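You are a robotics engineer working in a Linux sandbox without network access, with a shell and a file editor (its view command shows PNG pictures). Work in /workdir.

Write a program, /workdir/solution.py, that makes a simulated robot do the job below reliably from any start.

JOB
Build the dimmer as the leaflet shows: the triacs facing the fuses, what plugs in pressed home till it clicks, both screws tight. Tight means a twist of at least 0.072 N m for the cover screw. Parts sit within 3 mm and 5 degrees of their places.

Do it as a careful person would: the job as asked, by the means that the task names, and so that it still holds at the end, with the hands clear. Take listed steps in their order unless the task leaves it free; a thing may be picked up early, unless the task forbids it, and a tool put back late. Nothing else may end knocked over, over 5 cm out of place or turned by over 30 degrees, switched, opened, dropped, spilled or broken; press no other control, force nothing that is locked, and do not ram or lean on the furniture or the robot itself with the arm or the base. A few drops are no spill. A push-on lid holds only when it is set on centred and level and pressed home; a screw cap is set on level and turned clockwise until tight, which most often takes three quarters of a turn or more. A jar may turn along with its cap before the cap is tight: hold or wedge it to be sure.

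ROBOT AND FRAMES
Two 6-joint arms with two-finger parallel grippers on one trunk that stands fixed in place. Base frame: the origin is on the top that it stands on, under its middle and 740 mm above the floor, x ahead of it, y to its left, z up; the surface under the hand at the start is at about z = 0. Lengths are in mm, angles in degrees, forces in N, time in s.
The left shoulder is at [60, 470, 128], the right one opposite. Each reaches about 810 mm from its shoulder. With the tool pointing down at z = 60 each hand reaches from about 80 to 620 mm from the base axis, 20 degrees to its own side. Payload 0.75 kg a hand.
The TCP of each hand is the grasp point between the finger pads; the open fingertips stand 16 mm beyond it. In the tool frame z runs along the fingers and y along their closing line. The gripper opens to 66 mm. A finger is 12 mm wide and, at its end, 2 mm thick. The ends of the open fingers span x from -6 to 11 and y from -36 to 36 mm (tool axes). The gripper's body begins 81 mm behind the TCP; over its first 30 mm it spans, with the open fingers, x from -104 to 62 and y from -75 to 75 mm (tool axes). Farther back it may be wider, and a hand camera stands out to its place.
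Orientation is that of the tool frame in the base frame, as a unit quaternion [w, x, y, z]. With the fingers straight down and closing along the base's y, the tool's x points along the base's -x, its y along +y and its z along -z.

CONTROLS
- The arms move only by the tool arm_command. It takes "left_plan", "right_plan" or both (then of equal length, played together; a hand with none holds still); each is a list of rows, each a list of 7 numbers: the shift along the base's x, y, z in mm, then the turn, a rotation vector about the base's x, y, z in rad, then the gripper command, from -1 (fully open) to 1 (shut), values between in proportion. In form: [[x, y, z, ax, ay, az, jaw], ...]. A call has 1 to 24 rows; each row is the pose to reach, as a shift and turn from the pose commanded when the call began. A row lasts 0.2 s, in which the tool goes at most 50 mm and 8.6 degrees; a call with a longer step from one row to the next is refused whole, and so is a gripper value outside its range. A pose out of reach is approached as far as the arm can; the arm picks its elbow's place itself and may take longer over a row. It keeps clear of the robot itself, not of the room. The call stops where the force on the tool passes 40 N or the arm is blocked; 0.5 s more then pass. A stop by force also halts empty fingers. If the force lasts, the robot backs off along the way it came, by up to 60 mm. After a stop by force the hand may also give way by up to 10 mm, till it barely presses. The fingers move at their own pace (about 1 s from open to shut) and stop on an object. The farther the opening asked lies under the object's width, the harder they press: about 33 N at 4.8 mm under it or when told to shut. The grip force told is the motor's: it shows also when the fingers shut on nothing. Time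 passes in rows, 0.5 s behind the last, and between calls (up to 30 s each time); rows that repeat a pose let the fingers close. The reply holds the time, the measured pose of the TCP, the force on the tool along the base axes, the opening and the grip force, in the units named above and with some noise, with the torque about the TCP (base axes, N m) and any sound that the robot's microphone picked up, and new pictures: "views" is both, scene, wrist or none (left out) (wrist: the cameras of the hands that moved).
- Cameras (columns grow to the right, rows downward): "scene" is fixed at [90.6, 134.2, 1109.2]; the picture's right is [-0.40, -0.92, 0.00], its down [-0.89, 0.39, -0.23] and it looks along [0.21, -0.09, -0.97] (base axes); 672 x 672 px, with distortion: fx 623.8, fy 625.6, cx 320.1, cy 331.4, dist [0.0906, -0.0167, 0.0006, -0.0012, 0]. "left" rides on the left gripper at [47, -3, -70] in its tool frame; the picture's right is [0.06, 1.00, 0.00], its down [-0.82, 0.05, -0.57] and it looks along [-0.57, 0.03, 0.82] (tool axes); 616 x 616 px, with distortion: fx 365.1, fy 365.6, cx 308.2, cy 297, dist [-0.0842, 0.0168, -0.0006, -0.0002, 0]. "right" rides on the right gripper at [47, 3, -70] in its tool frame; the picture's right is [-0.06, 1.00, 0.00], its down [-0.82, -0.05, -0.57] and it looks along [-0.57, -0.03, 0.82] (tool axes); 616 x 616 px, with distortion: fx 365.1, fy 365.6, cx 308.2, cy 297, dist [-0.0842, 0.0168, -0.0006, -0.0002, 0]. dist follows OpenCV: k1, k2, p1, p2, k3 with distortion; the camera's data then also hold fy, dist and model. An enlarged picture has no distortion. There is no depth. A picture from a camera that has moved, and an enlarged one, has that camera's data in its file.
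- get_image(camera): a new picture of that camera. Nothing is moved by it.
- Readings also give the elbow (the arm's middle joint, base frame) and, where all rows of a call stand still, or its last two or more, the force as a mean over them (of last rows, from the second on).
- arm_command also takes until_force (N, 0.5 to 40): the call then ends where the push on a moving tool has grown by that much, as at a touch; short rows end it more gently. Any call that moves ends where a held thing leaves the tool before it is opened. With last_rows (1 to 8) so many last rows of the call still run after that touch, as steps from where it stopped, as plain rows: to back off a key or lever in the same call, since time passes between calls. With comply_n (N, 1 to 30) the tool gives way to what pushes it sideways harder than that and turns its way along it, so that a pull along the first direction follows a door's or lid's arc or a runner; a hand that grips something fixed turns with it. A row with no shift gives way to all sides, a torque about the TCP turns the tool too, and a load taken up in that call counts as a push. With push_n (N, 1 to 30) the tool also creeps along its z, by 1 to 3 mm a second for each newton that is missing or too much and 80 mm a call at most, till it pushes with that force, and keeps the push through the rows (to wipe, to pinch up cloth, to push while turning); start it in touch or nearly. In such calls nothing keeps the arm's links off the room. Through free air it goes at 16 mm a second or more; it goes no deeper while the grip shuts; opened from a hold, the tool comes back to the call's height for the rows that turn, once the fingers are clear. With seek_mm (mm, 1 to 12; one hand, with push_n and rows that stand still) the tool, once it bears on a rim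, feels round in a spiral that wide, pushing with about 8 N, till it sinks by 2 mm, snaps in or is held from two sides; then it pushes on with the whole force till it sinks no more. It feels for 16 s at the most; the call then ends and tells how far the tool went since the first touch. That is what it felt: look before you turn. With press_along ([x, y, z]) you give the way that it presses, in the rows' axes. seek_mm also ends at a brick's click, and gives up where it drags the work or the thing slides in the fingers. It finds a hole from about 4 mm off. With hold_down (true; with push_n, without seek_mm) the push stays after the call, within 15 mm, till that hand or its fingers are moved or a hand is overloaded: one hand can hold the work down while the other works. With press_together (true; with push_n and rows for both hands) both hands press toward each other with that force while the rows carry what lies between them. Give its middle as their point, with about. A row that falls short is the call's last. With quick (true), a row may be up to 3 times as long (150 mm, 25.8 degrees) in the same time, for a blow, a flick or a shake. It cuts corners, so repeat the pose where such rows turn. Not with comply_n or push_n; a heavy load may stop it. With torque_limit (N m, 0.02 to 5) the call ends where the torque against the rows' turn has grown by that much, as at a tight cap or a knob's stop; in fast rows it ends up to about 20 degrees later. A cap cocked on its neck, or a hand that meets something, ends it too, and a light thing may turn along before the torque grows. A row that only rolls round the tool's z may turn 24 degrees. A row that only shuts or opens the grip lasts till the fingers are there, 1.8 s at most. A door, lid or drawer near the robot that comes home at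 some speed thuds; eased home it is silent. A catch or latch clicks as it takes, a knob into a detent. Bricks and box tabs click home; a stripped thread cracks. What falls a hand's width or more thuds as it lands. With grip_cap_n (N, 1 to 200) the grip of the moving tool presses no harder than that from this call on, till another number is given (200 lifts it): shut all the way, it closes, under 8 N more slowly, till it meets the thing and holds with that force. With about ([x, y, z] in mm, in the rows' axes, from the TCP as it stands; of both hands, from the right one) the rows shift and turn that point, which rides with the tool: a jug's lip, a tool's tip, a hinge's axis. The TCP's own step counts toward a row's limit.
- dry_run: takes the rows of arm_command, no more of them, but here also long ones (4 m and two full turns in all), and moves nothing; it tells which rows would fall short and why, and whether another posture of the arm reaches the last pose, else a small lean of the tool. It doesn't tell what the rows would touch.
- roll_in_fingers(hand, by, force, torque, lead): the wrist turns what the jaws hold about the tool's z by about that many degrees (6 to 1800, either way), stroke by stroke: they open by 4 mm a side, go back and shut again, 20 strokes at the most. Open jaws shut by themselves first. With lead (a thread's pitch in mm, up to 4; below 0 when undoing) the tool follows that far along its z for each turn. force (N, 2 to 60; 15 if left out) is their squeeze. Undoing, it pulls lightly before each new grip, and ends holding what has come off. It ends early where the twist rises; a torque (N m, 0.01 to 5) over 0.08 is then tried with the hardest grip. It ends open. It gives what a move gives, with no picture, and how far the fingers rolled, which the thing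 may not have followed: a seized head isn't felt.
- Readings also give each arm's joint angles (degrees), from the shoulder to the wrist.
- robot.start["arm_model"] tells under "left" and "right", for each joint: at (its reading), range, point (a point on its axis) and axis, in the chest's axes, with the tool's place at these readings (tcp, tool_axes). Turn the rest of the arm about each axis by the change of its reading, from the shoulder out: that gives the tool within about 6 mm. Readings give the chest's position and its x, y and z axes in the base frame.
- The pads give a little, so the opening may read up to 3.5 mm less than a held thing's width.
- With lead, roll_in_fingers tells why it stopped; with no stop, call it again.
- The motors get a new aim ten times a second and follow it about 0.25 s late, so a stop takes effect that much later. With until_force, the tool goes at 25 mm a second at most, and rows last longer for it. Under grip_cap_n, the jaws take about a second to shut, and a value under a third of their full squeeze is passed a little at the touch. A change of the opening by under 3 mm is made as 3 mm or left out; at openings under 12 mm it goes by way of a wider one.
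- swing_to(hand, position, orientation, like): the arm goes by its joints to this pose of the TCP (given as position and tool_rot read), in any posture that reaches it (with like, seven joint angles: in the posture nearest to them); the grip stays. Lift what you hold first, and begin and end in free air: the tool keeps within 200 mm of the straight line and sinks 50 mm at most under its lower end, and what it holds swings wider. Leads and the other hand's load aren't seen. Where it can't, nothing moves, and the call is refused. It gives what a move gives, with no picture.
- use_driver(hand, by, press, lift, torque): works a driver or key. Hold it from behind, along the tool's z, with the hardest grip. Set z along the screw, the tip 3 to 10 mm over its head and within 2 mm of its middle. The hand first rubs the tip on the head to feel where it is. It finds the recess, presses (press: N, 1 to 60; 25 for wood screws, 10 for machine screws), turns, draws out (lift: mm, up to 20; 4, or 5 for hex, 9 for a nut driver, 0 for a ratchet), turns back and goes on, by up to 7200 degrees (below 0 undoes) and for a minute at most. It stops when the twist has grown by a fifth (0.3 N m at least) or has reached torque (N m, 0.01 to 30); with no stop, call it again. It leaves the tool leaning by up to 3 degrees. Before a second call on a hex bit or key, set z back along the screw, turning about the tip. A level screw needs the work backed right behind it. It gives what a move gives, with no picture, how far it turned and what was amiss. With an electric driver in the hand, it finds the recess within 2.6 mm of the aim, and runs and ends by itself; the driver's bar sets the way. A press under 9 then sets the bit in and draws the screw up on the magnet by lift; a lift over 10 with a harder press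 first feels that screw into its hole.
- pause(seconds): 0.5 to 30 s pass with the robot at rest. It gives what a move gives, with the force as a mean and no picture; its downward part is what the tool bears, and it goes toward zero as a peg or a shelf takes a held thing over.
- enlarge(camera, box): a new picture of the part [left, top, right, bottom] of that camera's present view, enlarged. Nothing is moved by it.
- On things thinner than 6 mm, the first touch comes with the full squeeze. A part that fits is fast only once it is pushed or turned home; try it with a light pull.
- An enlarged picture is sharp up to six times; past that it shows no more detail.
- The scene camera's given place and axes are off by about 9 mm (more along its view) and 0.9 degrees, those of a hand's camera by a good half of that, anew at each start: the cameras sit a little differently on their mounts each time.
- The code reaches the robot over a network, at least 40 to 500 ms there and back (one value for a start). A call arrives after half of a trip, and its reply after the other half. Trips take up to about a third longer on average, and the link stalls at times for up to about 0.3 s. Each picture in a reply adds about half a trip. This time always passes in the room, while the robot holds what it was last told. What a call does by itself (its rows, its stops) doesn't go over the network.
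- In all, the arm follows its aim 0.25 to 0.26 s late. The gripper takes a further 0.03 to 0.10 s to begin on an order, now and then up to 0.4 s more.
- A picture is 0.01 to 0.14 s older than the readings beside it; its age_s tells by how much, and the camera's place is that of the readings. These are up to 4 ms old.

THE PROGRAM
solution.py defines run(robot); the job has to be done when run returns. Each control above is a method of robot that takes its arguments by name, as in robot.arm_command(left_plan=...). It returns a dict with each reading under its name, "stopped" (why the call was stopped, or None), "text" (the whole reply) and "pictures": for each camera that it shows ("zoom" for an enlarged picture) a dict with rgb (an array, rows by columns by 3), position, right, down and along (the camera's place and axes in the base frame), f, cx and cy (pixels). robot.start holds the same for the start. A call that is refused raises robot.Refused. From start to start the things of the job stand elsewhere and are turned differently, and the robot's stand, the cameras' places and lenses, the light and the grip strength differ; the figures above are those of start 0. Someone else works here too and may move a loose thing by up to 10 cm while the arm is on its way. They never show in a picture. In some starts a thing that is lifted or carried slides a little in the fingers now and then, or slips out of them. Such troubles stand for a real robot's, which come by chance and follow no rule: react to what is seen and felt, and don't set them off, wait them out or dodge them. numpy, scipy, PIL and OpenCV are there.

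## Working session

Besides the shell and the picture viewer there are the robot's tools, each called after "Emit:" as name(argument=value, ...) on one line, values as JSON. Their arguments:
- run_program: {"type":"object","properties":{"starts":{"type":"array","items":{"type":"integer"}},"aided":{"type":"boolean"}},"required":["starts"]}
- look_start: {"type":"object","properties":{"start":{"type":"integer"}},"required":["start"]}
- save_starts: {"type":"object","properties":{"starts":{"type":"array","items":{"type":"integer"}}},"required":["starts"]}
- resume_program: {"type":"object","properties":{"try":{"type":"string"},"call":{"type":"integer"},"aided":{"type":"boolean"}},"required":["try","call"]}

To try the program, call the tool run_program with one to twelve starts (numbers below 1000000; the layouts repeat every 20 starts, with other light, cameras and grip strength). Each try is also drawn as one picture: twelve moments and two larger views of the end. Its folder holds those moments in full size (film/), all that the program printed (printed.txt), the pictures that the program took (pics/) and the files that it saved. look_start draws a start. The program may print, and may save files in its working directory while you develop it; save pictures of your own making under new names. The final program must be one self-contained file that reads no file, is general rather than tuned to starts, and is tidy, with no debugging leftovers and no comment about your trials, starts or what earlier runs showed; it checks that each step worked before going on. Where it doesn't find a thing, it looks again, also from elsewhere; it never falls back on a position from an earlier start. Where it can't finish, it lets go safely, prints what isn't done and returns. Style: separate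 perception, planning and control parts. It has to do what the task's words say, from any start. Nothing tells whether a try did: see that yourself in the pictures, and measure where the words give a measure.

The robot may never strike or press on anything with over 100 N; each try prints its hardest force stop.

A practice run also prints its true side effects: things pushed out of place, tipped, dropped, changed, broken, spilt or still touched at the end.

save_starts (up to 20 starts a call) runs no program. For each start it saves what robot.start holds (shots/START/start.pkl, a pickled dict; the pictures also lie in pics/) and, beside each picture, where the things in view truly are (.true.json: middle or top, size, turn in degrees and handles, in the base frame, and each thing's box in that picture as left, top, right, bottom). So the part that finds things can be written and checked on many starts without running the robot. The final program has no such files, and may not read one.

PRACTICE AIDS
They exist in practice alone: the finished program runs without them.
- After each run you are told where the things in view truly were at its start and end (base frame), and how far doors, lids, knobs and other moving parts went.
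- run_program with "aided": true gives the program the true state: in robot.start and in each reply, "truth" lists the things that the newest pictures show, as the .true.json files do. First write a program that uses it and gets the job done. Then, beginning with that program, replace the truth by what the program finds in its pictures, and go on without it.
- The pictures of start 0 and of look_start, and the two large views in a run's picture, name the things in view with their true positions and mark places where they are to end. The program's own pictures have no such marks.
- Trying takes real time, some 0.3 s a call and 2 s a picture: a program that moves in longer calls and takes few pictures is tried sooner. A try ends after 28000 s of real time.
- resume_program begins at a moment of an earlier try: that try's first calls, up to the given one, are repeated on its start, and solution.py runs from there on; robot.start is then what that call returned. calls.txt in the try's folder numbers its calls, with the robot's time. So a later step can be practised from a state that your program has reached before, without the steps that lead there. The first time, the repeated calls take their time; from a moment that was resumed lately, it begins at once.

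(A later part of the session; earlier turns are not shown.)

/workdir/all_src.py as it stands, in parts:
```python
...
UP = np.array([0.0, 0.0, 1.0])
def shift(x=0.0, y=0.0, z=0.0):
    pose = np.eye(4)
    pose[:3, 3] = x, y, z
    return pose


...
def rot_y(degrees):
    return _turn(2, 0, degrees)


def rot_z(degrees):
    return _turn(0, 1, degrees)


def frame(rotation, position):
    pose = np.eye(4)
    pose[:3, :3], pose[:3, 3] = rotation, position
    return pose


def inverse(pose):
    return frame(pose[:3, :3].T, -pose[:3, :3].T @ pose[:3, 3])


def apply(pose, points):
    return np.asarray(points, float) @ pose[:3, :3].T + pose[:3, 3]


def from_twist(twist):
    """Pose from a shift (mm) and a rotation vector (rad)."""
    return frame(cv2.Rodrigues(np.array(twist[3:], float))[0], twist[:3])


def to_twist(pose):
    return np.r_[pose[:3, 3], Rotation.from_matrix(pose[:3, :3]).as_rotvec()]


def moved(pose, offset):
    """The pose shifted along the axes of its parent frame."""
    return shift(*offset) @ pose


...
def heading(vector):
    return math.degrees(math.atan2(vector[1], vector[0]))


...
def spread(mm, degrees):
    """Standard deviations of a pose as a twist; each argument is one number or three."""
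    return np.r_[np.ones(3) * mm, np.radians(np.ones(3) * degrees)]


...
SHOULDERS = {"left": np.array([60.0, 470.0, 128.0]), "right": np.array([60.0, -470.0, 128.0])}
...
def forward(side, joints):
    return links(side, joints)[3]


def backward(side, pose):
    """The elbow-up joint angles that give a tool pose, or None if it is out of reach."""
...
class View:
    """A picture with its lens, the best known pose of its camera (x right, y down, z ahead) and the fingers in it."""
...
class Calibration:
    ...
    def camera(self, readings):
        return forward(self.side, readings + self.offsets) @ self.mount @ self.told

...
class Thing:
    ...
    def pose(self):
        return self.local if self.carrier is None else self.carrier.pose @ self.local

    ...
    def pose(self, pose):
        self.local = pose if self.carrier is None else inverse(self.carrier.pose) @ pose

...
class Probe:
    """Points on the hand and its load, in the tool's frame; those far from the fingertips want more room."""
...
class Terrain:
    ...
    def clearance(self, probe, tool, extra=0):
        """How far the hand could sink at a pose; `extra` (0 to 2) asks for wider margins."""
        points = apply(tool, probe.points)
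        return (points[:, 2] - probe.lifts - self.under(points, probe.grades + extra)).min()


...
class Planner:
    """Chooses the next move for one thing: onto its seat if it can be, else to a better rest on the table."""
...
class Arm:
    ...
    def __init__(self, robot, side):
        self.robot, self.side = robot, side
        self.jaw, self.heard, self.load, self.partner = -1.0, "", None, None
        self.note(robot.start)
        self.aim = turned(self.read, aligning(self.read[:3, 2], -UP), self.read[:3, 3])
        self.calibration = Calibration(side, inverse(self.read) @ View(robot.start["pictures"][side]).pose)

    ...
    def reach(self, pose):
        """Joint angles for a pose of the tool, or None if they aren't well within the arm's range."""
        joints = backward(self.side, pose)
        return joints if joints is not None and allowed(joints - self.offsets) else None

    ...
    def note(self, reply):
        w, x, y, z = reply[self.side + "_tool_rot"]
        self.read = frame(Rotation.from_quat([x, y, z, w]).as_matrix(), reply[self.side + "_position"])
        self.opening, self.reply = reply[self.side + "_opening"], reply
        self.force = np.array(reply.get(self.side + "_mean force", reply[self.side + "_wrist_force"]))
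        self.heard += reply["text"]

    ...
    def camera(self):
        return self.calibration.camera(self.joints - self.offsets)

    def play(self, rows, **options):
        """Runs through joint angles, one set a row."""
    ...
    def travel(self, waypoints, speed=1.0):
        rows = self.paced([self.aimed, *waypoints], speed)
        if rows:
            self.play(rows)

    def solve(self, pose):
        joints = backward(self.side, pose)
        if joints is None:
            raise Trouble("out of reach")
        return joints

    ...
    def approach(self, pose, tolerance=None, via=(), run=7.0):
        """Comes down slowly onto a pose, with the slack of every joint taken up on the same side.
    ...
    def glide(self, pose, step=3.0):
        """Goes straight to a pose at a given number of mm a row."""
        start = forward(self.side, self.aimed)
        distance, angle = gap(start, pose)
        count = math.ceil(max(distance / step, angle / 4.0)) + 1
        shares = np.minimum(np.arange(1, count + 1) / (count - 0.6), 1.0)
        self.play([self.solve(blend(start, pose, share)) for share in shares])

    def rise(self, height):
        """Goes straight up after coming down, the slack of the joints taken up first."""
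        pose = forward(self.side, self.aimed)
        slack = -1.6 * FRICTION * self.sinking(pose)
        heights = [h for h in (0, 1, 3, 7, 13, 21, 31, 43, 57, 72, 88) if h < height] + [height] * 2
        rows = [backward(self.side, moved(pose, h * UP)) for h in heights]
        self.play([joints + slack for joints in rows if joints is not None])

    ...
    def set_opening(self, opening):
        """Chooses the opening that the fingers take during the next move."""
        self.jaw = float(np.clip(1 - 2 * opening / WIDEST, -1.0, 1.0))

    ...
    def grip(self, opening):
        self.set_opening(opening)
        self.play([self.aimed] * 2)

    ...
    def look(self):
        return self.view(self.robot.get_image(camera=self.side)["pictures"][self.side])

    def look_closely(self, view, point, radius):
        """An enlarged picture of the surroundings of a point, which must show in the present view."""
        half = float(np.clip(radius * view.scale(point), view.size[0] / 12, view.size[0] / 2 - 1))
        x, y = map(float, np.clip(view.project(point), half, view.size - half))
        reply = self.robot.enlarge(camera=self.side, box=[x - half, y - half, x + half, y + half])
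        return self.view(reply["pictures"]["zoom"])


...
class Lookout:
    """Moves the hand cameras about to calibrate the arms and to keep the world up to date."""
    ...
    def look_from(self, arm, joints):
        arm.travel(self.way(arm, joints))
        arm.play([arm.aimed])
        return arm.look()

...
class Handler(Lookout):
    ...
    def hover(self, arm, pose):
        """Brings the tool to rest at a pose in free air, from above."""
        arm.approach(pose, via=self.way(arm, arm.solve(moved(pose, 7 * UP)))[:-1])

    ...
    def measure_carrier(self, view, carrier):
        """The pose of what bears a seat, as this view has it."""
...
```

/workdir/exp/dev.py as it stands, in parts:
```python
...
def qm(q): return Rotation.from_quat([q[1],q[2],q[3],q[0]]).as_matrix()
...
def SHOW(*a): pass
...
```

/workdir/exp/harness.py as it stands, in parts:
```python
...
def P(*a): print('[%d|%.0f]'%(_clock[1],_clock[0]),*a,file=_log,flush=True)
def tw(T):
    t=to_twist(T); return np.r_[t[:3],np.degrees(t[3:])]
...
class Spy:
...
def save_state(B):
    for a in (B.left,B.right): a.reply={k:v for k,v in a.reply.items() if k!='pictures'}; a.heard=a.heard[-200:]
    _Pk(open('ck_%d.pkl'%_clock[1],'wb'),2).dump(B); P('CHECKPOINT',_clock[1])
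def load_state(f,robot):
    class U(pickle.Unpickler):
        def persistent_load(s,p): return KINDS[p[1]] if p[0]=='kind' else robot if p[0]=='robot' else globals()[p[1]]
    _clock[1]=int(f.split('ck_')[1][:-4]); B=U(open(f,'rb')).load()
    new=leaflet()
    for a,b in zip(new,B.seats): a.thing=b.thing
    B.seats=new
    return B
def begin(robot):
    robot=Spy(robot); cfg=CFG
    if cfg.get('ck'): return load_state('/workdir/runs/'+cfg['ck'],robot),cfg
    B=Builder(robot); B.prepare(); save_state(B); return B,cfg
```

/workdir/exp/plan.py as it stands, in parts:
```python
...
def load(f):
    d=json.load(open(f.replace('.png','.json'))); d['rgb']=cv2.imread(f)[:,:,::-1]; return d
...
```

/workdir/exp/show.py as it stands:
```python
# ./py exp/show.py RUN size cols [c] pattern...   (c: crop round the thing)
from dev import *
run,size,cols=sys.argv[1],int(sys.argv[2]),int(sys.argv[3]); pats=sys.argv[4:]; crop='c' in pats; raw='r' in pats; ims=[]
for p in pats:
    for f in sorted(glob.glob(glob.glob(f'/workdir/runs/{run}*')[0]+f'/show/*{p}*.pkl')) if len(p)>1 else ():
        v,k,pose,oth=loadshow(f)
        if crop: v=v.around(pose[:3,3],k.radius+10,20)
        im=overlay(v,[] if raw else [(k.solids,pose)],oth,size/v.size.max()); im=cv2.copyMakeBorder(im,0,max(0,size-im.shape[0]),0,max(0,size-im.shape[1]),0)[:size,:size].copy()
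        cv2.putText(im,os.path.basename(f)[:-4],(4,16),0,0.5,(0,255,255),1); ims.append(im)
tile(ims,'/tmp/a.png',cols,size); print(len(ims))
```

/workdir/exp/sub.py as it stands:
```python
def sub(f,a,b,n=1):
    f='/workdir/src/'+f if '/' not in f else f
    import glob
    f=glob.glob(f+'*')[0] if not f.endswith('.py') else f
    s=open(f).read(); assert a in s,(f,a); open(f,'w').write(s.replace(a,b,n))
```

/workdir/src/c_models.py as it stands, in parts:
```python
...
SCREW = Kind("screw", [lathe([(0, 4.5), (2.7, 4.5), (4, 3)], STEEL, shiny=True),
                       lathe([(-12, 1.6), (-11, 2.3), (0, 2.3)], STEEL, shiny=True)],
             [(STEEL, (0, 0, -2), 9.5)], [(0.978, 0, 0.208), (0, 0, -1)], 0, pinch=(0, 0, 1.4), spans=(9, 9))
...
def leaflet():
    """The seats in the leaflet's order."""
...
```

View /tmp/a.png

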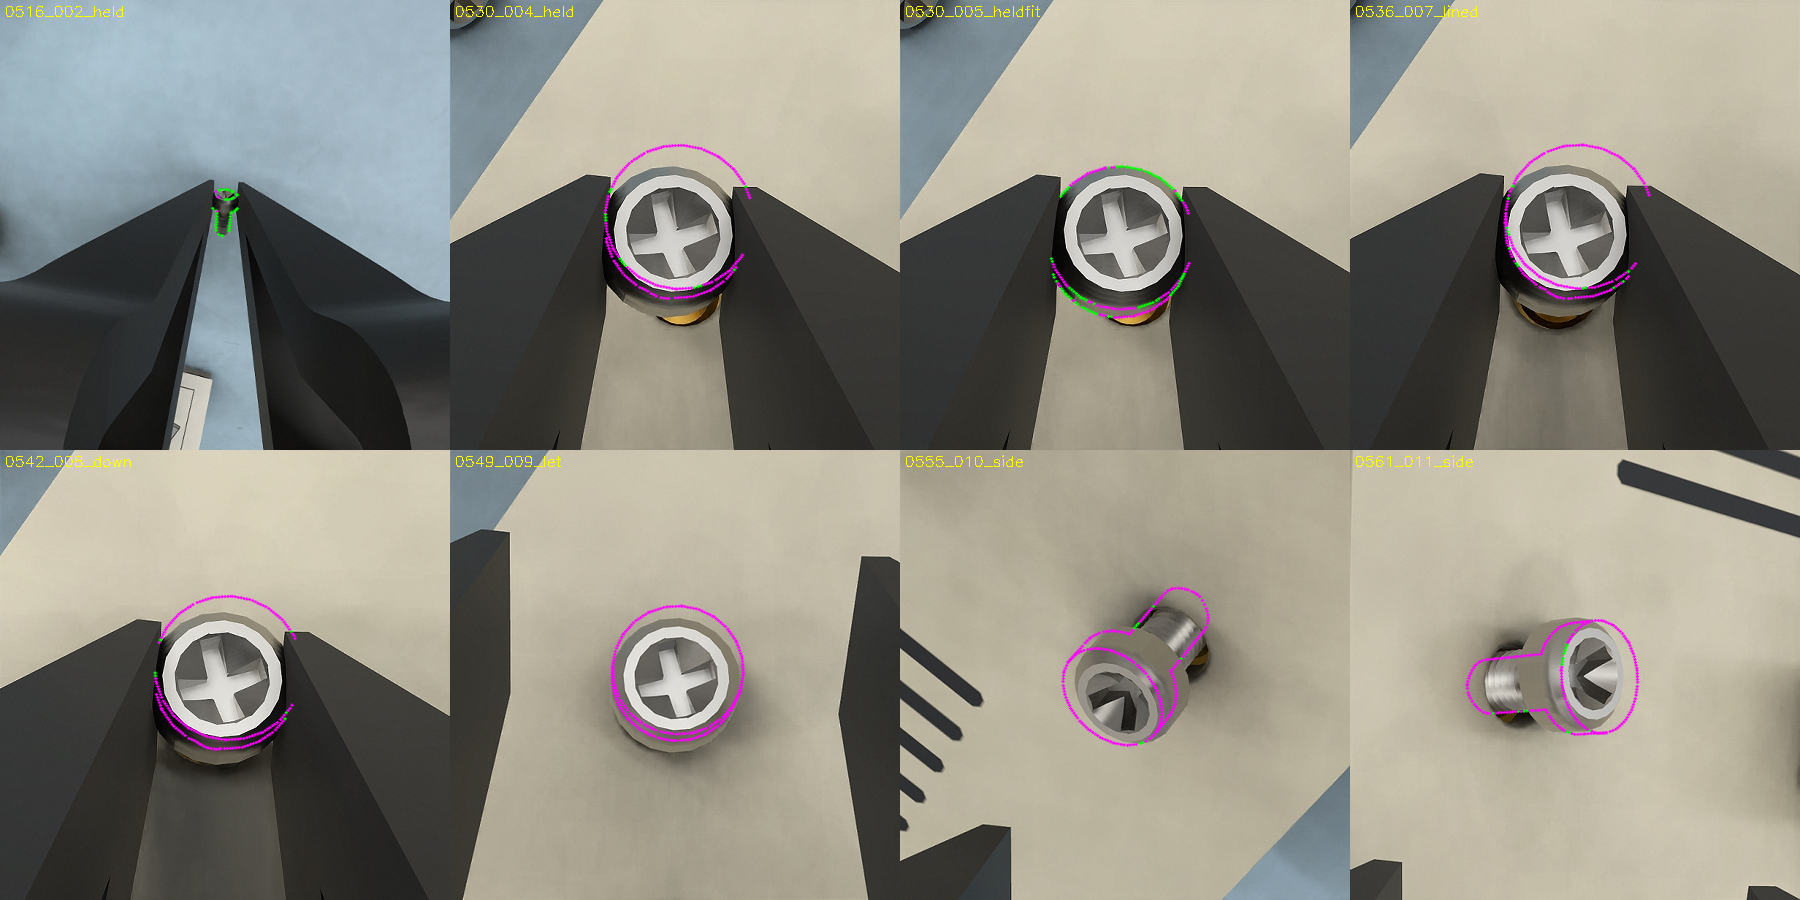

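```bash
cd /workdir && cat > exp/e22.py <<'E'
def zoom(B,arm,tag,p,r=16,kind=None,pose=None):
    a=arm.read; v=arm.look(); b=arm.read; z=arm.look_closely(v,p,r); c=arm.read
    P('reads',tw(inverse(a)@b),tw(inverse(b)@c)); SHOW(tag,z,kind or SCREW,pose if pose is not None else shift(*p),[]); return v,z
def run(robot):
    try:
        B,cfg=begin(robot); arm=B.left; seat=B.seats[13]; th=seat.thing; car=th.carrier
        th.local=moved(th.local,-UP)
        head=th.pose[:3,3]; pl=Planner(B.world,(arm,),th)
        for roll in range(0,360,20):
            tool=shift(*head+(0,0,16+0.4))@rot_z(roll)@rot_y(180); low=moved(tool,-5.5*UP)
            j=arm.reach(tool); P(roll,j,pl.terrain(arm,th).clearance(Probe(18),tool),pl.terrain(arm,th).clearance(Probe(18),low))
        best=min(range(0,360,10),key=lambda r:abs(backward('left',shift(*head+(0,0,16))@rot_z(r)@rot_y(180))[5]))
        turn=rot_z(best)@rot_y(180)
        arm.set_opening(20); B.hover(arm,shift(*head+(0,0,16+20))@turn)
        v,z=zoom(B,arm,'over',head,14,SCREW,th.pose); B.measure_carrier(v,car); head=th.pose[:3,3]
        tool=shift(*head+(0,0,16-0.5))@turn
        arm.approach(moved(tool,6*UP),0.6); arm.glide(tool,2.0); P('at',arm.pose[:3,3]-tool[:3,3],arm.joints)
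        zoom(B,arm,'at',head,14,SCREW,th.pose)
        save_state(B)
    except Exception: P(traceback.format_exc())
E
./res 029_start0 561 13 e22
```

```text
(no output)
```

Emit:
resume_program(try="029_start0", call=561)

```text
start 0: the program ran to its end; ended at 1296 s after 10 calls; force stops 0; side effects: none; picture: runs/030_start0/film.png
truly, at the start (base frame, mm): dimmer board middle [445.0, -14.0, 31.0], turned 86.0 degrees; ring choke middle [222.0, 264.0, 7.0], turned -60.0 degrees; ring choke middle [210.0, 330.0, 7.0], turned -109.0 degrees; dimmer cover middle [462.0, 466.0, 41.0], turned -88.0 degrees; cartridge fuse middle [310.0, 454.0, 11.0], turned -84.0 degrees; triac module middle [217.0, 506.0, 9.0], turned -43.0 degrees; yellow capacitor middle [203.0, 120.0, 6.0], turned 137.0 degrees; terminal block middle [150.0, 230.0, 7.0], turned 82.0 degrees; black knob middle [282.0, -33.0, 9.0], turned 52.0 degrees; cover screw middle [398.0, 347.0, 3.0], turned 127.0 degrees; cartridge fuse middle [354.0, 459.0, 11.0], turned -84.0 degrees; triac module middle [329.0, 383.0, 9.0], turned -122.0 degrees; yellow capacitor middle [495.0, 327.0, 6.0], turned -44.0 degrees; terminal block middle [126.0, 61.0, 7.0], turned -120.0 degrees; black knob middle [299.0, 58.0, 9.0], turned -83.0 degrees; cover screw middle [484.0, 275.0, 3.0], turned 21.0 degrees
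truly, at the end (base frame, mm): dimmer board middle [369.0, 215.0, 47.0], turned -90.0 degrees; dimmer cover middle [370.0, 216.0, 49.0], turned -90.0 degrees; terminal block middle [283.0, 262.0, 19.0], turned -90.0 degrees; black knob middle [282.0, -33.0, 9.0], turned 52.0 degrees; cover screw middle [398.0, 347.0, 3.0], turned 127.0 degrees; terminal block middle [283.0, 168.0, 19.0], turned 90.0 degrees; black knob middle [299.0, 58.0, 9.0], turned -83.0 degrees; cover screw middle [370.0, 295.0, 62.0], turned -132.0 degrees; dimmer chassis middle [356.0, 215.0, 29.0], turned -90.0 degrees; screw rack middle [497.0, 215.0, 6.0], turned -90.0 degrees; cross screwdriver middle [547.0, 203.0, 15.0], turned -90.0 degrees; triac test rig middle [375.0, -500.0, 30.0], turned -90.0 degrees; leaflet middle [689.0, 215.0, 133.0], turned -90.0 degrees; green plug middle [280.0, -343.0, 6.0], turned -90.0 degrees; green lead middle [378.0, -324.0, 3.0]; green plug middle [280.0, -305.0, 6.0], turned -90.0 degrees
```

```bash
cd /workdir && ./lg 030 | head -70; ./py exp/show.py 030 450 4 over _at
```

```text
[561|0] 0 [-30.83 4.98 112.76 0. 62.26 -30.83] 5.86270312115866 0.36270312115865977
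[561|0] 20 [-30.83 4.98 112.76 0. 62.26 -50.83] 5.86270312115866 0.36270312115865977
[561|0] 40 [-30.83 4.98 112.76 0. 62.26 -70.83] 5.86270312115866 0.36270312115865977
[561|0] 60 [-30.83 4.98 112.76 0. 62.26 -90.83] 5.86270312115866 0.36270312115865977
[561|0] 80 [-30.83 4.98 112.76 0. 62.26 -110.83] 5.86270312115866 0.36270312115865977
[561|0] 100 [-30.83 4.98 112.76 0. 62.26 -130.83] 5.86270312115866 0.36270312115865977
[561|0] 120 [-30.83 4.98 112.76 0. 62.26 -150.83] 5.86270312115866 0.36270312115865977
[561|0] 140 None 5.86270312115866 0.36270312115865977
[561|0] 160 None 5.86270312115866 0.36270312115865977
[561|0] 180 [-30.83 4.98 112.76 -0. 62.26 149.17] 5.86270312115866 0.36270312115865977
[561|0] 200 [-30.83 4.98 112.76 -0. 62.26 129.17] 5.86270312115866 0.36270312115865977
[561|0] 220 [-30.83 4.98 112.76 -0. 62.26 109.17] 5.86270312115866 0.36270312115865977
[561|0] 240 [-30.83 4.98 112.76 -0. 62.26 89.17] 5.86270312115866 0.36270312115865977
[561|0] 260 [-30.83 4.98 112.76 -0. 62.26 69.17] 5.86270312115866 0.36270312115865977
[561|0] 280 [-30.83 4.98 112.76 -0. 62.26 49.17] 5.86270312115866 0.36270312115865977
[561|0] 300 [-30.83 4.98 112.76 -0. 62.26 29.17] 5.86270312115866 0.36270312115865977
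[561|0] 320 [-30.83 4.98 112.76 -0. 62.26 9.17] 5.86270312115866 0.36270312115865977
[561|0] 340 [-30.83 4.98 112.76 0. 62.26 -10.83] 5.86270312115866 0.36270312115865977
[566|1286] reads [-0.1 -0.57 0.29 -0.04 0.09 0.09] [0.02 0. 0.01 -0. 0.01 0.]
[566|1286] carrier cover 0.86 383 [-1.25 0.18 -0.21 -0.28 0.18 0.24]
[569|1295] at [-0.45 1.51 -0.89] [-30.62 5.1 112.98 0.26 62.41 -0.71]
[571|1295] reads [-0.13 -0.62 0.27 -0.09 0.07 0.] [0.01 -0.01 0.11 -0. 0.01 0.01]
[571|1295] CHECKPOINT 571
2
```

```bash
cd /workdir && cat > exp/e23.py <<'E'
def zoom(B,arm,tag,p,r=16,kind=None,pose=None):
    a=arm.read; v=arm.look(); b=arm.read; z=arm.look_closely(v,p,r); c=arm.read
    arm.note(arm.robot.pause(seconds=0.5)); 
    P('reads',tw(inverse(a)@b),tw(inverse(b)@c),tw(inverse(c)@arm.read)); SHOW(tag,z,kind or SCREW,pose if pose is not None else shift(*p),[]); return v,z
def run(robot):
    try:
        B,cfg=begin(robot); arm=B.left; seat=B.seats[13]; th=seat.thing; car=th.carrier
        head=th.pose[:3,3]
        r=arm.robot.get_image(camera='left'); P(list(r), r['text'], {k:v for k,v in r['pictures']['left'].items() if k!='rgb'})
        zoom(B,arm,'at',head,14,SCREW,th.pose)
        for k in range(4):
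            r=arm.robot.roll_in_fingers(hand='left',by=720,lead=0.8,force=20,torque=0.1); arm.note(r)
            P(arm.pose[:3,3]-head,arm.joints,arm.opening,r['left_moment'],arm.force)
            zoom(B,arm,'rolled',head,14,SCREW,th.pose)
    except Exception: P(traceback.format_exc())
E
./res 030_start0 571 13 e23
```

```text
(no output)
```

Emit:
resume_program(try="030_start0", call=571)

```text
start 0: the program ran to its end; ended at 1379 s after 20 calls; force stops 0; side effects: none; picture: runs/031_start0/film.png
truly, at the start (base frame, mm): dimmer board middle [445.0, -14.0, 31.0], turned 86.0 degrees; ring choke middle [222.0, 264.0, 7.0], turned -60.0 degrees; ring choke middle [210.0, 330.0, 7.0], turned -109.0 degrees; dimmer cover middle [462.0, 466.0, 41.0], turned -88.0 degrees; cartridge fuse middle [310.0, 454.0, 11.0], turned -84.0 degrees; triac module middle [217.0, 506.0, 9.0], turned -43.0 degrees; yellow capacitor middle [203.0, 120.0, 6.0], turned 137.0 degrees; terminal block middle [150.0, 230.0, 7.0], turned 82.0 degrees; black knob middle [282.0, -33.0, 9.0], turned 52.0 degrees; cover screw middle [398.0, 347.0, 3.0], turned 127.0 degrees; cartridge fuse middle [354.0, 459.0, 11.0], turned -84.0 degrees; triac module middle [329.0, 383.0, 9.0], turned -122.0 degrees; yellow capacitor middle [495.0, 327.0, 6.0], turned -44.0 degrees; terminal block middle [126.0, 61.0, 7.0], turned -120.0 degrees; black knob middle [299.0, 58.0, 9.0], turned -83.0 degrees; cover screw middle [484.0, 275.0, 3.0], turned 21.0 degrees
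truly, at the end (base frame, mm): dimmer board middle [369.0, 215.0, 47.0], turned -90.0 degrees; dimmer cover middle [370.0, 215.0, 49.0], turned -90.0 degrees; terminal block middle [283.0, 262.0, 19.0], turned -90.0 degrees; black knob middle [282.0, -33.0, 9.0], turned 52.0 degrees; cover screw middle [398.0, 347.0, 3.0], turned 127.0 degrees; terminal block middle [283.0, 168.0, 19.0], turned 90.0 degrees; black knob middle [299.0, 58.0, 9.0], turned -83.0 degrees; cover screw middle [370.0, 295.0, 61.0], turned 14.0 degrees; dimmer chassis middle [356.0, 215.0, 29.0], turned -90.0 degrees; screw rack middle [497.0, 215.0, 6.0], turned -90.0 degrees; fuse rest middle [331.0, 458.0, 5.0], turned -83.0 degrees; cross screwdriver middle [547.0, 203.0, 15.0], turned -90.0 degrees; triac test rig middle [375.0, -500.0, 30.0], turned -90.0 degrees; leaflet middle [689.0, 215.0, 133.0], turned -90.0 degrees; green plug middle [280.0, -343.0, 6.0], turned -90.0 degrees; green lead middle [378.0, -324.0, 3.0]
```

```bash
cd /workdir && cut -c1-700 runs/031*/log.txt; ./py exp/show.py 031 360 5 _at rolled
```

```text
[572|0] ['stopped', 'text', 'taken', 'pictures'] taken {'position': array([323.9, 315.7, 148.9]), 'right': array([0.48, 0.88, 0.03]), 'down': array([ 0.69, -0.4 ,  0.6 ]), 'along': array([ 0.54, -0.26, -0.8 ]), 'f': 365.1, 'cx': 308.2, 'cy': 297.0, 'fy': 365.6, 'dist': array([-0.08,  0.02, -0.  , -0.  ,  0.  ]), 'model': 'radial', 'age_s': 0.126}
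[575|1298] reads [-0.15  0.13  0.12 -0.01  0.01 -0.01] [ 0.09 -0.05  0.   -0.    0.01  0.  ] [ 0.14  0.08 -0.01  0.04  0.04  0.  ]
[576|1361] roll_in_fingers stopped: the force on the tool changed by as much as was asked; the commanded pose is now the measured one|fingers rolled: 224.0|strokes: 3
[576|1361] [ 0.28 -4.99 39.08] [-31.52   4.12 109.09   0.34  67.87 158.41] 66.0 [-0.12, -0.12, 0.0] [-3.6  0.7 -0.6]
[579|1363] reads [-1.44  0.03 -0.03  0.27  0.16  0.11] [ 0. -0.  0.  0.  0. -0.] [ 1.54 -0.06 -0.16 -0.25 -0.05 -0.11]
[580|1367] roll_in_fingers fingers rolled: 0.0|strokes: 0|stopped: the jaws are shut, and hold nothing
[580|1367] [-0.22 -4.28 39.09] [-31.55   4.1  109.11   0.5   68.07 158.42] 0.0 [0.05, 0.15, 0.03] [-0.34  0.53  0.46]
[583|1370] reads [-1.48 -0.09  0.    0.19  0.09  0.01] [ 0.01 -0.    0.    0.    0.    0.  ] [ 1.58  0.07 -0.   -0.19 -0.09 -0.01]
[584|1372] roll_in_fingers fingers rolled: 0.0|strokes: 0|stopped: the jaws are shut, and hold nothing
[584|1372] [-0.02 -4.27 39.08] [-31.56   4.07 109.15   0.56  67.95 158.39] 0.0 [0.0, 0.1, 0.0] [-0.4   0.05  0.25]
[587|1374] reads [-1.52  0.02  0.02  0.18  0.01  0.02] [ 0.01 -0.    0.    0.    0.    0.  ] [ 1.61 -0.04 -0.02 -0.18 -0.01 -0.02]
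[588|1376] roll_in_fingers fingers rolled: 0.0|strokes: 0|stopped: the jaws are shut, and hold nothing
[588|1376] [ 0.08 -4.37 38.98] [-31.57   4.1  109.13   0.56  67.94 158.38] 0.0 [0.02, 0.07, 0.02] [-0.3   0.13  0.45]
[591|1379] reads [-1.51 -0.09 -0.05  0.19  0.03  0.03] [0. 0. 0. 0. 0. 0.] [ 1.61  0.07  0.06 -0.19 -0.03 -0.03]
5
```

View /tmp/a.png

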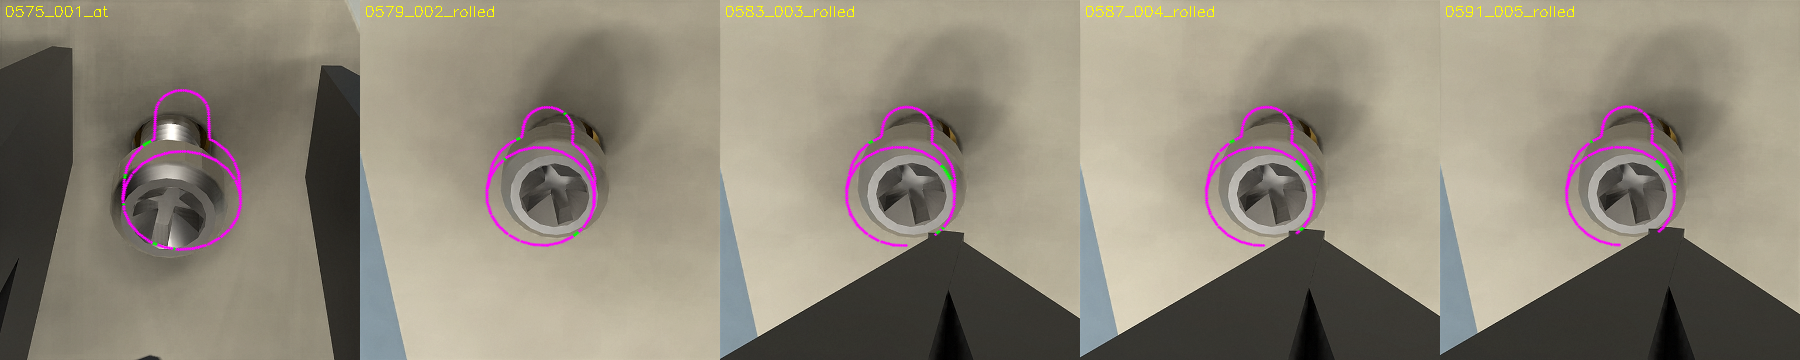

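```bash
cd /workdir && head -c 600 runs/031*/calls.txt; cat > exp/e24.py <<'E'
def run(robot):
    try:
        robot=Spy(robot); L=Lookout(robot); out={'start':{k:v for k,v in robot.start.items() if k!='pictures'},'cam0':{s:View(robot.start['pictures'][s]).pose for s in ('left','right')},'pairs':[]}
        rng=np.random.default_rng(0)
        for arm in (L.left,L.right):
            for k in range(14 if arm is L.left else 6):
                j=np.array([rng.uniform(-50,30)*(1 if arm is L.left else -0.3),rng.uniform(-25,-5),rng.uniform(80,95),rng.uniform(-50,50),rng.uniform(50,100),rng.uniform(-150,150)])
                arm.travel([j]); arm.play([arm.aimed]*2,views='wrist'); r=arm.reply
                out['pairs'].append((arm.side,arm.read,View(r['pictures'][arm.side]).pose,r[arm.side+'_joint angles']))
        pickle.dump(out,open('pairs.pkl','wb'))
    except Exception: P(traceback.format_exc())
E
./res - 0 13 e24
```

```text
1 1.5 s arm_command
2 3.5 s arm_command
3 3.8 s get_image
4 7.1 s arm_command
5 7.5 s get_image
6 12.0 s arm_command
7 12.3 s get_image
8 16.5 s arm_command
9 17.5 s arm_command
10 17.8 s get_image
11 23.2 s arm_command
12 27.4 s arm_command
13 28.4 s arm_command
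14 28.8 s get_image
15 33.0 s arm_command
16 36.7 s arm_command
17 40.4 s arm_command
18 41.4 s arm_command
19 41.7 s get_image
20 46.1 s arm_command
21 49.8 s arm_command
22 53.4 s arm_command
23 54.4 s arm_command
24 54.8 s get_image
25 59.2 s arm_command
26 60.2 s arm_command
27 60.5 s get_image
28 65.0 s arm_command
29 68.8 s arm_
```

Emit:
run_program(starts=[0,1])

```text
start 0: the program ran to its end; ended at 131 s after 50 calls; force stops 0; side effects: none; picture: runs/032_start0/film.png
truly, at the start (base frame, mm): dimmer board middle [445.0, -14.0, 31.0], turned 86.0 degrees; ring choke middle [222.0, 264.0, 7.0], turned -60.0 degrees; ring choke middle [210.0, 330.0, 7.0], turned -109.0 degrees; dimmer cover middle [462.0, 466.0, 41.0], turned -88.0 degrees; cartridge fuse middle [310.0, 454.0, 11.0], turned -84.0 degrees; triac module middle [217.0, 506.0, 9.0], turned -43.0 degrees; yellow capacitor middle [203.0, 120.0, 6.0], turned 137.0 degrees; terminal block middle [150.0, 230.0, 7.0], turned 82.0 degrees; black knob middle [282.0, -33.0, 9.0], turned 52.0 degrees; cover screw middle [398.0, 347.0, 3.0], turned 127.0 degrees; cartridge fuse middle [354.0, 459.0, 11.0], turned -84.0 degrees; triac module middle [329.0, 383.0, 9.0], turned -122.0 degrees; yellow capacitor middle [495.0, 327.0, 6.0], turned -44.0 degrees; terminal block middle [126.0, 61.0, 7.0], turned -120.0 degrees; black knob middle [299.0, 58.0, 9.0], turned -83.0 degrees; cover screw middle [484.0, 275.0, 3.0], turned 21.0 degrees
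truly, at the end (base frame, mm): dimmer board middle [445.0, -14.0, 31.0], turned 86.0 degrees; ring choke middle [222.0, 264.0, 7.0], turned -60.0 degrees; ring choke middle [210.0, 330.0, 7.0], turned -109.0 degrees; dimmer cover middle [462.0, 466.0, 41.0], turned -88.0 degrees; cartridge fuse middle [310.0, 454.0, 11.0], turned -84.0 degrees; triac module middle [217.0, 506.0, 9.0], turned -43.0 degrees; yellow capacitor middle [203.0, 120.0, 6.0], turned 137.0 degrees; terminal block middle [150.0, 230.0, 7.0], turned 82.0 degrees; black knob middle [282.0, -33.0, 9.0], turned 52.0 degrees; cover screw middle [398.0, 347.0, 3.0], turned 127.0 degrees; cartridge fuse middle [354.0, 459.0, 11.0], turned -84.0 degrees; triac module middle [329.0, 383.0, 9.0], turned -122.0 degrees; yellow capacitor middle [495.0, 327.0, 6.0], turned -44.0 degrees; terminal block middle [126.0, 61.0, 7.0], turned -120.0 degrees; black knob middle [299.0, 58.0, 9.0], turned -83.0 degrees; cover screw middle [484.0, 275.0, 3.0], turned 21.0 degrees

start 1: the program ran to its end; ended at 122 s after 50 calls; force stops 0; side effects: none; picture: runs/032_start1/film.png
truly, at the start (base frame, mm): dimmer board middle [496.0, -35.0, 31.0], turned -100.0 degrees; ring choke middle [362.0, 445.0, 7.0], turned 19.0 degrees; ring choke middle [199.0, 325.0, 7.0], turned -94.0 degrees; dimmer cover middle [471.0, 459.0, 41.0], turned -93.0 degrees; cartridge fuse middle [194.0, 506.0, 11.0], turned -90.0 degrees; triac module middle [195.0, 418.0, 9.0], turned -17.0 degrees; yellow capacitor middle [293.0, -78.0, 6.0], turned -26.0 degrees; terminal block middle [273.0, 24.0, 7.0], turned 66.0 degrees; black knob middle [192.0, 196.0, 9.0], turned -23.0 degrees; cover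 screw middle [383.0, 75.0, 3.0], turned 28.0 degrees; cartridge fuse middle [238.0, 506.0, 11.0], turned -90.0 degrees; triac module middle [192.0, 266.0, 9.0], turned -40.0 degrees; yellow capacitor middle [68.0, -76.0, 6.0], turned 10.0 degrees; terminal block middle [226.0, 100.0, 7.0], turned -112.0 degrees; black knob middle [373.0, -8.0, 9.0], turned -11.0 degrees; cover screw middle [467.0, 306.0, 3.0], turned 156.0 degrees
truly, at the end (base frame, mm): dimmer board middle [496.0, -35.0, 31.0], turned -100.0 degrees; ring choke middle [362.0, 445.0, 7.0], turned 19.0 degrees; ring choke middle [199.0, 325.0, 7.0], turned -94.0 degrees; dimmer cover middle [471.0, 459.0, 41.0], turned -93.0 degrees; cartridge fuse middle [194.0, 506.0, 11.0], turned -90.0 degrees; triac module middle [195.0, 418.0, 9.0], turned -17.0 degrees; yellow capacitor middle [293.0, -78.0, 6.0], turned -26.0 degrees; terminal block middle [273.0, 24.0, 7.0], turned 66.0 degrees; black knob middle [192.0, 196.0, 9.0], turned -23.0 degrees; cover screw middle [383.0, 75.0, 3.0], turned 28.0 degrees; cartridge fuse middle [238.0, 506.0, 11.0], turned -90.0 degrees; triac module middle [192.0, 266.0, 9.0], turned -40.0 degrees; yellow capacitor middle [68.0, -76.0, 6.0], turned 10.0 degrees; terminal block middle [226.0, 100.0, 7.0], turned -112.0 degrees; black knob middle [373.0, -8.0, 9.0], turned -11.0 degrees; cover screw middle [467.0, 306.0, 3.0], turned 156.0 degrees
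```

```bash
cd /workdir && cat > /tmp/t.py <<'E'
from dev import *
for s in (0,1):
  d=pickle.load(open(f'runs/032_start{s}/pairs.pkl','rb'))
  for side in ('left','right'):
    pr=[p for p in d['pairs'] if p[0]==side]
    r0=frame(qm(d['start'][side+'_tool_rot']),d['start'][side+'_position']); told0=inverse(r0)@d['cam0'][side]
    print(s,side,'told',tw(told0))
    for _,r,c,j in pr[:14]:
        F=forward(side,np.array(j)[[0,1,3,4,5,6]]); 
        if s==0: print('  ',tw(c@inverse(told0)@inverse(r))[3:], (c@inverse(told0)-r)[:3,3],'| fk-read',(F-r)[:3,3],tw(F@inverse(r))[3:])
    def err(v):
        out=[]
        for _,r,c,j in pr:
            m=frame(from_twist(np.r_[0,0,0,v[3:6]])[:3,:3]@r[:3,:3],r[:3,3]+v[:3])
            out.append(to_twist(inverse(m@told0@from_twist(v[6:]))@c)/spread(.1,.03))
        return np.concatenate(out)
    R=least_squares(err,np.zeros(12)); v=R.x; print('  bias',v[:3],np.degrees(v[3:6]),'told',v[6:9],np.degrees(v[9:]),'rms',np.sqrt((R.fun**2).mean()))
E
./py /tmp/t.py
```

```text
0 left told [ 48.04  -2.96 -69.83 -28.16 -26.43  83.59]
   [ 0.14 -0.09 -0.04] [-1.49 -0.32 -0.14] | fk-read [  0.11 287.97   0.11] [108.06  -0.04 -82.68]
   [ 0.19 -0.02 -0.03] [-1.57  0.07 -0.16] | fk-read [   0.17 -254.24    0.22] [-88.87  -0.07  52.34]
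   [ 0.08 -0.01 -0.12] [-0.27  0.14  0.24] | fk-read [-0.18 32.91 -0.28] [48.53  0.13 13.51]
   [ 0.16  0.01 -0.09] [-0.78 -0.7   0.36] | fk-read [ -0.27 503.31   0.35] [  7.39   0.09 155.25]
   [ 0.09  0.06 -0.04] [-0.16 -0.18 -0.29] | fk-read [  -0.18 -283.44   -0.02] [-99.94   0.01  84.15]
   [ 0.04 -0.04 -0.03] [-0.59  0.17  0.55] | fk-read [   0.02 -206.97    0.11] [  42.58    0.06 -110.54]
   [-0.02 -0.08 -0.05] [-0.32  0.71 -0.07] | fk-read [ -0.23 237.08  -0.37] [ 43.98   0.15 -84.08]
   [ 0.04 -0.01  0.  ] [-0.64 -0.79 -0.02] | fk-read [  -0.22 -185.49    0.01] [-122.34    0.07   37.95]
   [-0.03 -0.14 -0.03] [-0.66  0.5  -0.3 ] | fk-read [ -0.22 564.69   0.2 ] [ -42.46    0.09 -163.26]
   [ 0.13 -0.13 -0.02] [-1.05  0.82 -0.18] | fk-read [ -0.18 131.46  -0.03] [-128.57    0.03   72.15]
   [ 0.12 -0.06 -0.01] [-0.76 -0.92  0.2 ] | fk-read [ -0.15 178.29   0.2 ] [-101.03    0.     83.41]
   [ 0.13 -0.04 -0.02] [-1.26 -0.3   0.01] | fk-read [  0.   629.59   0.35] [ 77.11   0.   -42.96]
   [ 0.1  -0.11 -0.03] [-1.58 -0.36 -0.33] | fk-read [ -0.27 247.98  -0.38] [ 30.26   0.07 -30.26]
   [ 0.1   0.05 -0.01] [-0.9  -0.72 -0.21] | fk-read [  -0.22 -314.16   -0.05] [-62.51   0.06 109.32]
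  bias [-0.83 -0.09 -0.22] [ 0.07 -0.04 -0.  ] told [0.02 0.71 0.33] [ 0.04 -0.07  0.01] rms 1.3877821462037112
0 right told [ 48.08   2.63 -70.43 -26.99 -28.49  90.27]
   [ 0.08 -0.01  0.11] [-0.28 -0.5  -0.08] | fk-read [-0.08  0.06 -0.81] [-0.03  0.06  0.12]
   [ 0.22 -0.03  0.02] [-1.57 -0.28 -0.2 ] | fk-read [-0.02  0.15  0.23] [ 0.02 -0.08 -0.01]
   [ 0.09 -0.15 -0.09] [-1.03  1.07  0.71] | fk-read [-0.07  0.09 -0.19] [ 0.02  0.06 -0.01]
   [ 0.18 -0.    0.07] [-1.16 -0.62  0.2 ] | fk-read [0.32 0.35 0.01] [ 0.04 -0.    0.05]
   [ 0.11 -0.16  0.05] [-1.4  -0.28 -0.41] | fk-read [0.1  0.31 0.3 ] [-0.   -0.15  0.02]
   [ 0.03 -0.06  0.09] [-1.44  0.11 -0.27] | fk-read [-0.33 -0.08  0.26] [-0.09  0.05  0.01]
  bias [-0.95 -0.01  0.54] [ 0.1  -0.04 -0.03] told [0.22 0.56 0.85] [ 0.07 -0.06 -0.09] rms 1.0735235016447522
1 left told [ 47.85  -3.34 -69.75 -28.15 -26.42  83.54]
  bias [-0.58 -0.26 -0.37] [-0.02 -0.11  0.03] told [0.49 0.65 0.03] [ 0.04 -0.08  0.05] rms 1.4862339647323246
1 right told [ 48.25   2.7  -70.26 -26.9  -28.65  90.18]
  bias [-0.95 -0.31  0.29] [-0.04 -0.14  0.05] told [0.25 0.54 0.74] [0.05 0.04 0.02] rms 1.023267819807221
```

```bash
cd /workdir && ./py - <<'E'
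from sub import sub
sub('j_',"""        self.note(robot.start)
""","""        self.bias = np.zeros(3)
        self.note(robot.start)
""")
sub('j_',"""reply[self.side + "_position"])
""","""reply[self.side + "_position"] + self.bias)
""")
sub('j_',"""        return self.view(self.robot.get_image(camera=self.side)["pictures"][self.side])
""","""        \"\"\"A picture at rest; it also tells how the readings differ from the place that is stated for the camera.\"\"\"
        self.play([self.aimed], views="wrist")
        read, view = self.read, self.view(self.reply["pictures"][self.side])
        self.bias = self.bias + self.read[:3, 3] - read[:3, 3]
        return view
""")
sub('k_',"""        arm.play([arm.aimed])
        return arm.look()""","""        return arm.look()""")
sub('/workdir/exp/harness.py',"    new=leaflet()\n","    new=leaflet()\n    for a in (B.left,B.right): a.__dict__.setdefault('bias',np.zeros(3))\n")
E
cat > exp/e23.py <<'E'
def zoom(B,arm,tag,p,r=16,kind=None,pose=None):
    v=arm.look(); z=arm.look_closely(v,p,r); SHOW(tag,z,kind or SCREW,pose if pose is not None else shift(*p),[]); return v,z
def roll(arm,deg,sink=0,n=None,**kw):
    n=n or math.ceil(abs(deg)/23.5); T=forward(arm.side,arm.aimed)
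    arm.play([arm.solve(moved(T@rot_z(deg*k/n),-sink*k/n*UP)) for k in range(1,n+1)],**kw)
def run(robot):
    try:
        B,cfg=begin(robot); arm=B.left; seat=B.seats[13]; th=seat.thing; car=th.carrier
        head=th.pose[:3,3]
        arm.rise(10); arm.set_opening(17)
        turn=rot_z(heading(head-SHOULDERS['left'])+150)@rot_y(180)
        tool=shift(*head-4.5*UP)@turn@shift(-1.5,0,-16); P(arm.solve(tool))
        B.hover(arm,moved(tool,14*UP)); v=arm.look(); B.measure_carrier(v,car); head=th.pose[:3,3]
        tool=shift(*head-4.5*UP)@turn@shift(-1.5,0,-16)
        arm.approach(tool,0.7); save_state(B)
        for k in range(12):
            zoom(B,arm,'at',head,12,SCREW,th.pose); P('start',apply(inverse(arm.pose),head))
            arm.grip(0); o=arm.opening; m0=arm.reply['left_moment']
            roll(arm,300); P('stroke',k,o,arm.opening,apply(inverse(arm.pose),head),m0,arm.reply['left_moment'],arm.force)
            arm.grip(16); roll(arm,-300); P('   back',arm.reply['left_moment'])
        zoom(B,arm,'at',head,12,SCREW,th.pose); save_state(B)
    except Exception: P(traceback.format_exc())
E
./res 030_start0 571 13 e23
```

```text
(no output)
```

Emit:
resume_program(try="030_start0", call=571)

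```text
start 0: the program ran to its end; ended at 1399 s after 52 calls; force stops 0; side effects: dim cover is still touched; dim screw1 is still touched; picture: runs/033_start0/film.png
truly, at the start (base frame, mm): dimmer board middle [445.0, -14.0, 31.0], turned 86.0 degrees; ring choke middle [222.0, 264.0, 7.0], turned -60.0 degrees; ring choke middle [210.0, 330.0, 7.0], turned -109.0 degrees; dimmer cover middle [462.0, 466.0, 41.0], turned -88.0 degrees; cartridge fuse middle [310.0, 454.0, 11.0], turned -84.0 degrees; triac module middle [217.0, 506.0, 9.0], turned -43.0 degrees; yellow capacitor middle [203.0, 120.0, 6.0], turned 137.0 degrees; terminal block middle [150.0, 230.0, 7.0], turned 82.0 degrees; black knob middle [282.0, -33.0, 9.0], turned 52.0 degrees; cover screw middle [398.0, 347.0, 3.0], turned 127.0 degrees; cartridge fuse middle [354.0, 459.0, 11.0], turned -84.0 degrees; triac module middle [329.0, 383.0, 9.0], turned -122.0 degrees; yellow capacitor middle [495.0, 327.0, 6.0], turned -44.0 degrees; terminal block middle [126.0, 61.0, 7.0], turned -120.0 degrees; black knob middle [299.0, 58.0, 9.0], turned -83.0 degrees; cover screw middle [484.0, 275.0, 3.0], turned 21.0 degrees
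truly, at the end (base frame, mm): dimmer board middle [369.0, 216.0, 47.0], turned -90.0 degrees; dimmer cover middle [370.0, 216.0, 48.0], turned -90.0 degrees; terminal block middle [282.0, 262.0, 19.0], turned -90.0 degrees; black knob middle [282.0, -33.0, 9.0], turned 52.0 degrees; terminal block middle [283.0, 168.0, 19.0], turned 90.0 degrees; black knob middle [299.0, 58.0, 9.0], turned -83.0 degrees; cover screw middle [369.0, 296.0, 57.0], turned -163.0 degrees; dimmer chassis middle [356.0, 216.0, 29.0], turned -90.0 degrees; screw rack middle [497.0, 215.0, 6.0], turned -90.0 degrees; fuse rest middle [331.0, 458.0, 5.0], turned -83.0 degrees; cross screwdriver middle [547.0, 203.0, 15.0], turned -90.0 degrees; triac test rig middle [375.0, -500.0, 30.0], turned -90.0 degrees; leaflet middle [689.0, 215.0, 133.0], turned -90.0 degrees; green plug middle [280.0, -343.0, 6.0], turned -90.0 degrees; green lead middle [378.0, -324.0, 3.0]; green plug middle [280.0, -305.0, 6.0], turned -90.0 degrees
```

```bash
cd /workdir && ./lg 033; ./py exp/show.py 033 300 6 r _at
```

```text
[572|1298] [-30.55 5.07 113.69 0. 61.23 -149.88]
[575|1307] carrier cover 0.88 781 [0.19 -0.46 -0.36 -0.2 0.32 0.15]
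[577|1313] CHECKPOINT 577
[579|1314] start [1.24 0.67 11.2]
[581|1320] stroke 0 7.7 7.7 [2.16 0.13 10.06] [0.06, 0.11, 0.04] [0.08, 0.12, 0.09] [0.2 -1.9 8.2]
[583|1324] back [0.06, 0.15, -0.01]
[585|1326] start [0.46 1.57 10.58]
[587|1331] stroke 1 7.7 7.9 [-0.09 0.61 10.72] [0.12, 0.16, 0.0] [0.02, -0.03, -0.02] [1. -1.9 0.1]
[589|1336] back [-0.16, -0.04, 0.02]
[591|1337] start [1.32 0.54 10.36]
[593|1343] stroke 2 7.9 7.7 [0.98 0.08 10.34] [0.0, 0.1, 0.06] [-0.1, -0.16, 0.12] [-2.3 -0.9 3.3]
[595|1348] back [0.04, -0.01, -0.05]
[597|1349] start [-1.02 -0.32 10.65]
[599|1354] stroke 3 7.7 7.7 [-0.96 0.21 10.87] [0.16, 0.21, 0.0] [0.12, 0.07, 0.06] [2.8 -3.1 5.5]
[601|1359] back [-0.07, -0.05, 0.04]
[603|1360] start [0.74 0.05 10.37]
[605|1366] stroke 4 7.7 7.7 [0.96 0.29 10.4] [0.01, 0.18, -0.01] [-0.16, -0.02, 0.06] [0.9 -1.7 2.5]
[607|1370] back [0.03, 0.13, -0.01]
[609|1371] start [-0.48 -0.36 10.23]
[611|1377] stroke 5 7.7 7.7 [-0.15 0.26 10.36] [-0.04, -0.14, -0.01] [0.1, 0.07, 0.07] [3.6 -3.4 2.3]
[613|1382] back [0.03, 0.18, 0.04]
[615|1383] start [1.06 1.23 10.55]
[617|1388] stroke 6 7.7 7.7 [0.42 0.29 10.69] [0.07, 0.1, 0.02] [-0.11, 0.15, 0.09] [1.2 -2.7 1.3]
[619|1393] back [0.01, 0.13, 0.0]
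[621|1394] start [-0.95 -0.88 10.53]
[623|1399] arm_command stopped in row 10 (left hand): the held thing left the tool; the commanded pose is now the measured one
[623|1399] Traceback (most recent call last):
 File "solution.py", line 1872, in run
 roll(arm,300); P('stroke',k,o,arm.opening,apply(inverse(arm.pose),head),m0,arm.reply['left_moment'],arm.force)
 ~~~~^^^^^^^^^
 File "solution.py", line 1858, in roll
 arm.play([arm.solve(moved(T@rot_z(deg*k/n),-sink*k/n*UP)) for k in range(1,n+1)],**kw)
 ~~~~~~~~^^^^^^^^^^^^^^^^^^^^^^^^^^^^^^^^^^^^^^^^^^^^^^^^^^^^^^^^^^^^^^^^^^^^^^^^^^^^^^
 File "solution.py", line 1418, in play
 raise Trouble(self.reply["stopped"] or "the arm fell short")
<run_path>.Trouble: stopped in row 10 (left hand): the held thing left the tool; the commanded pose is now the measured one

8
```

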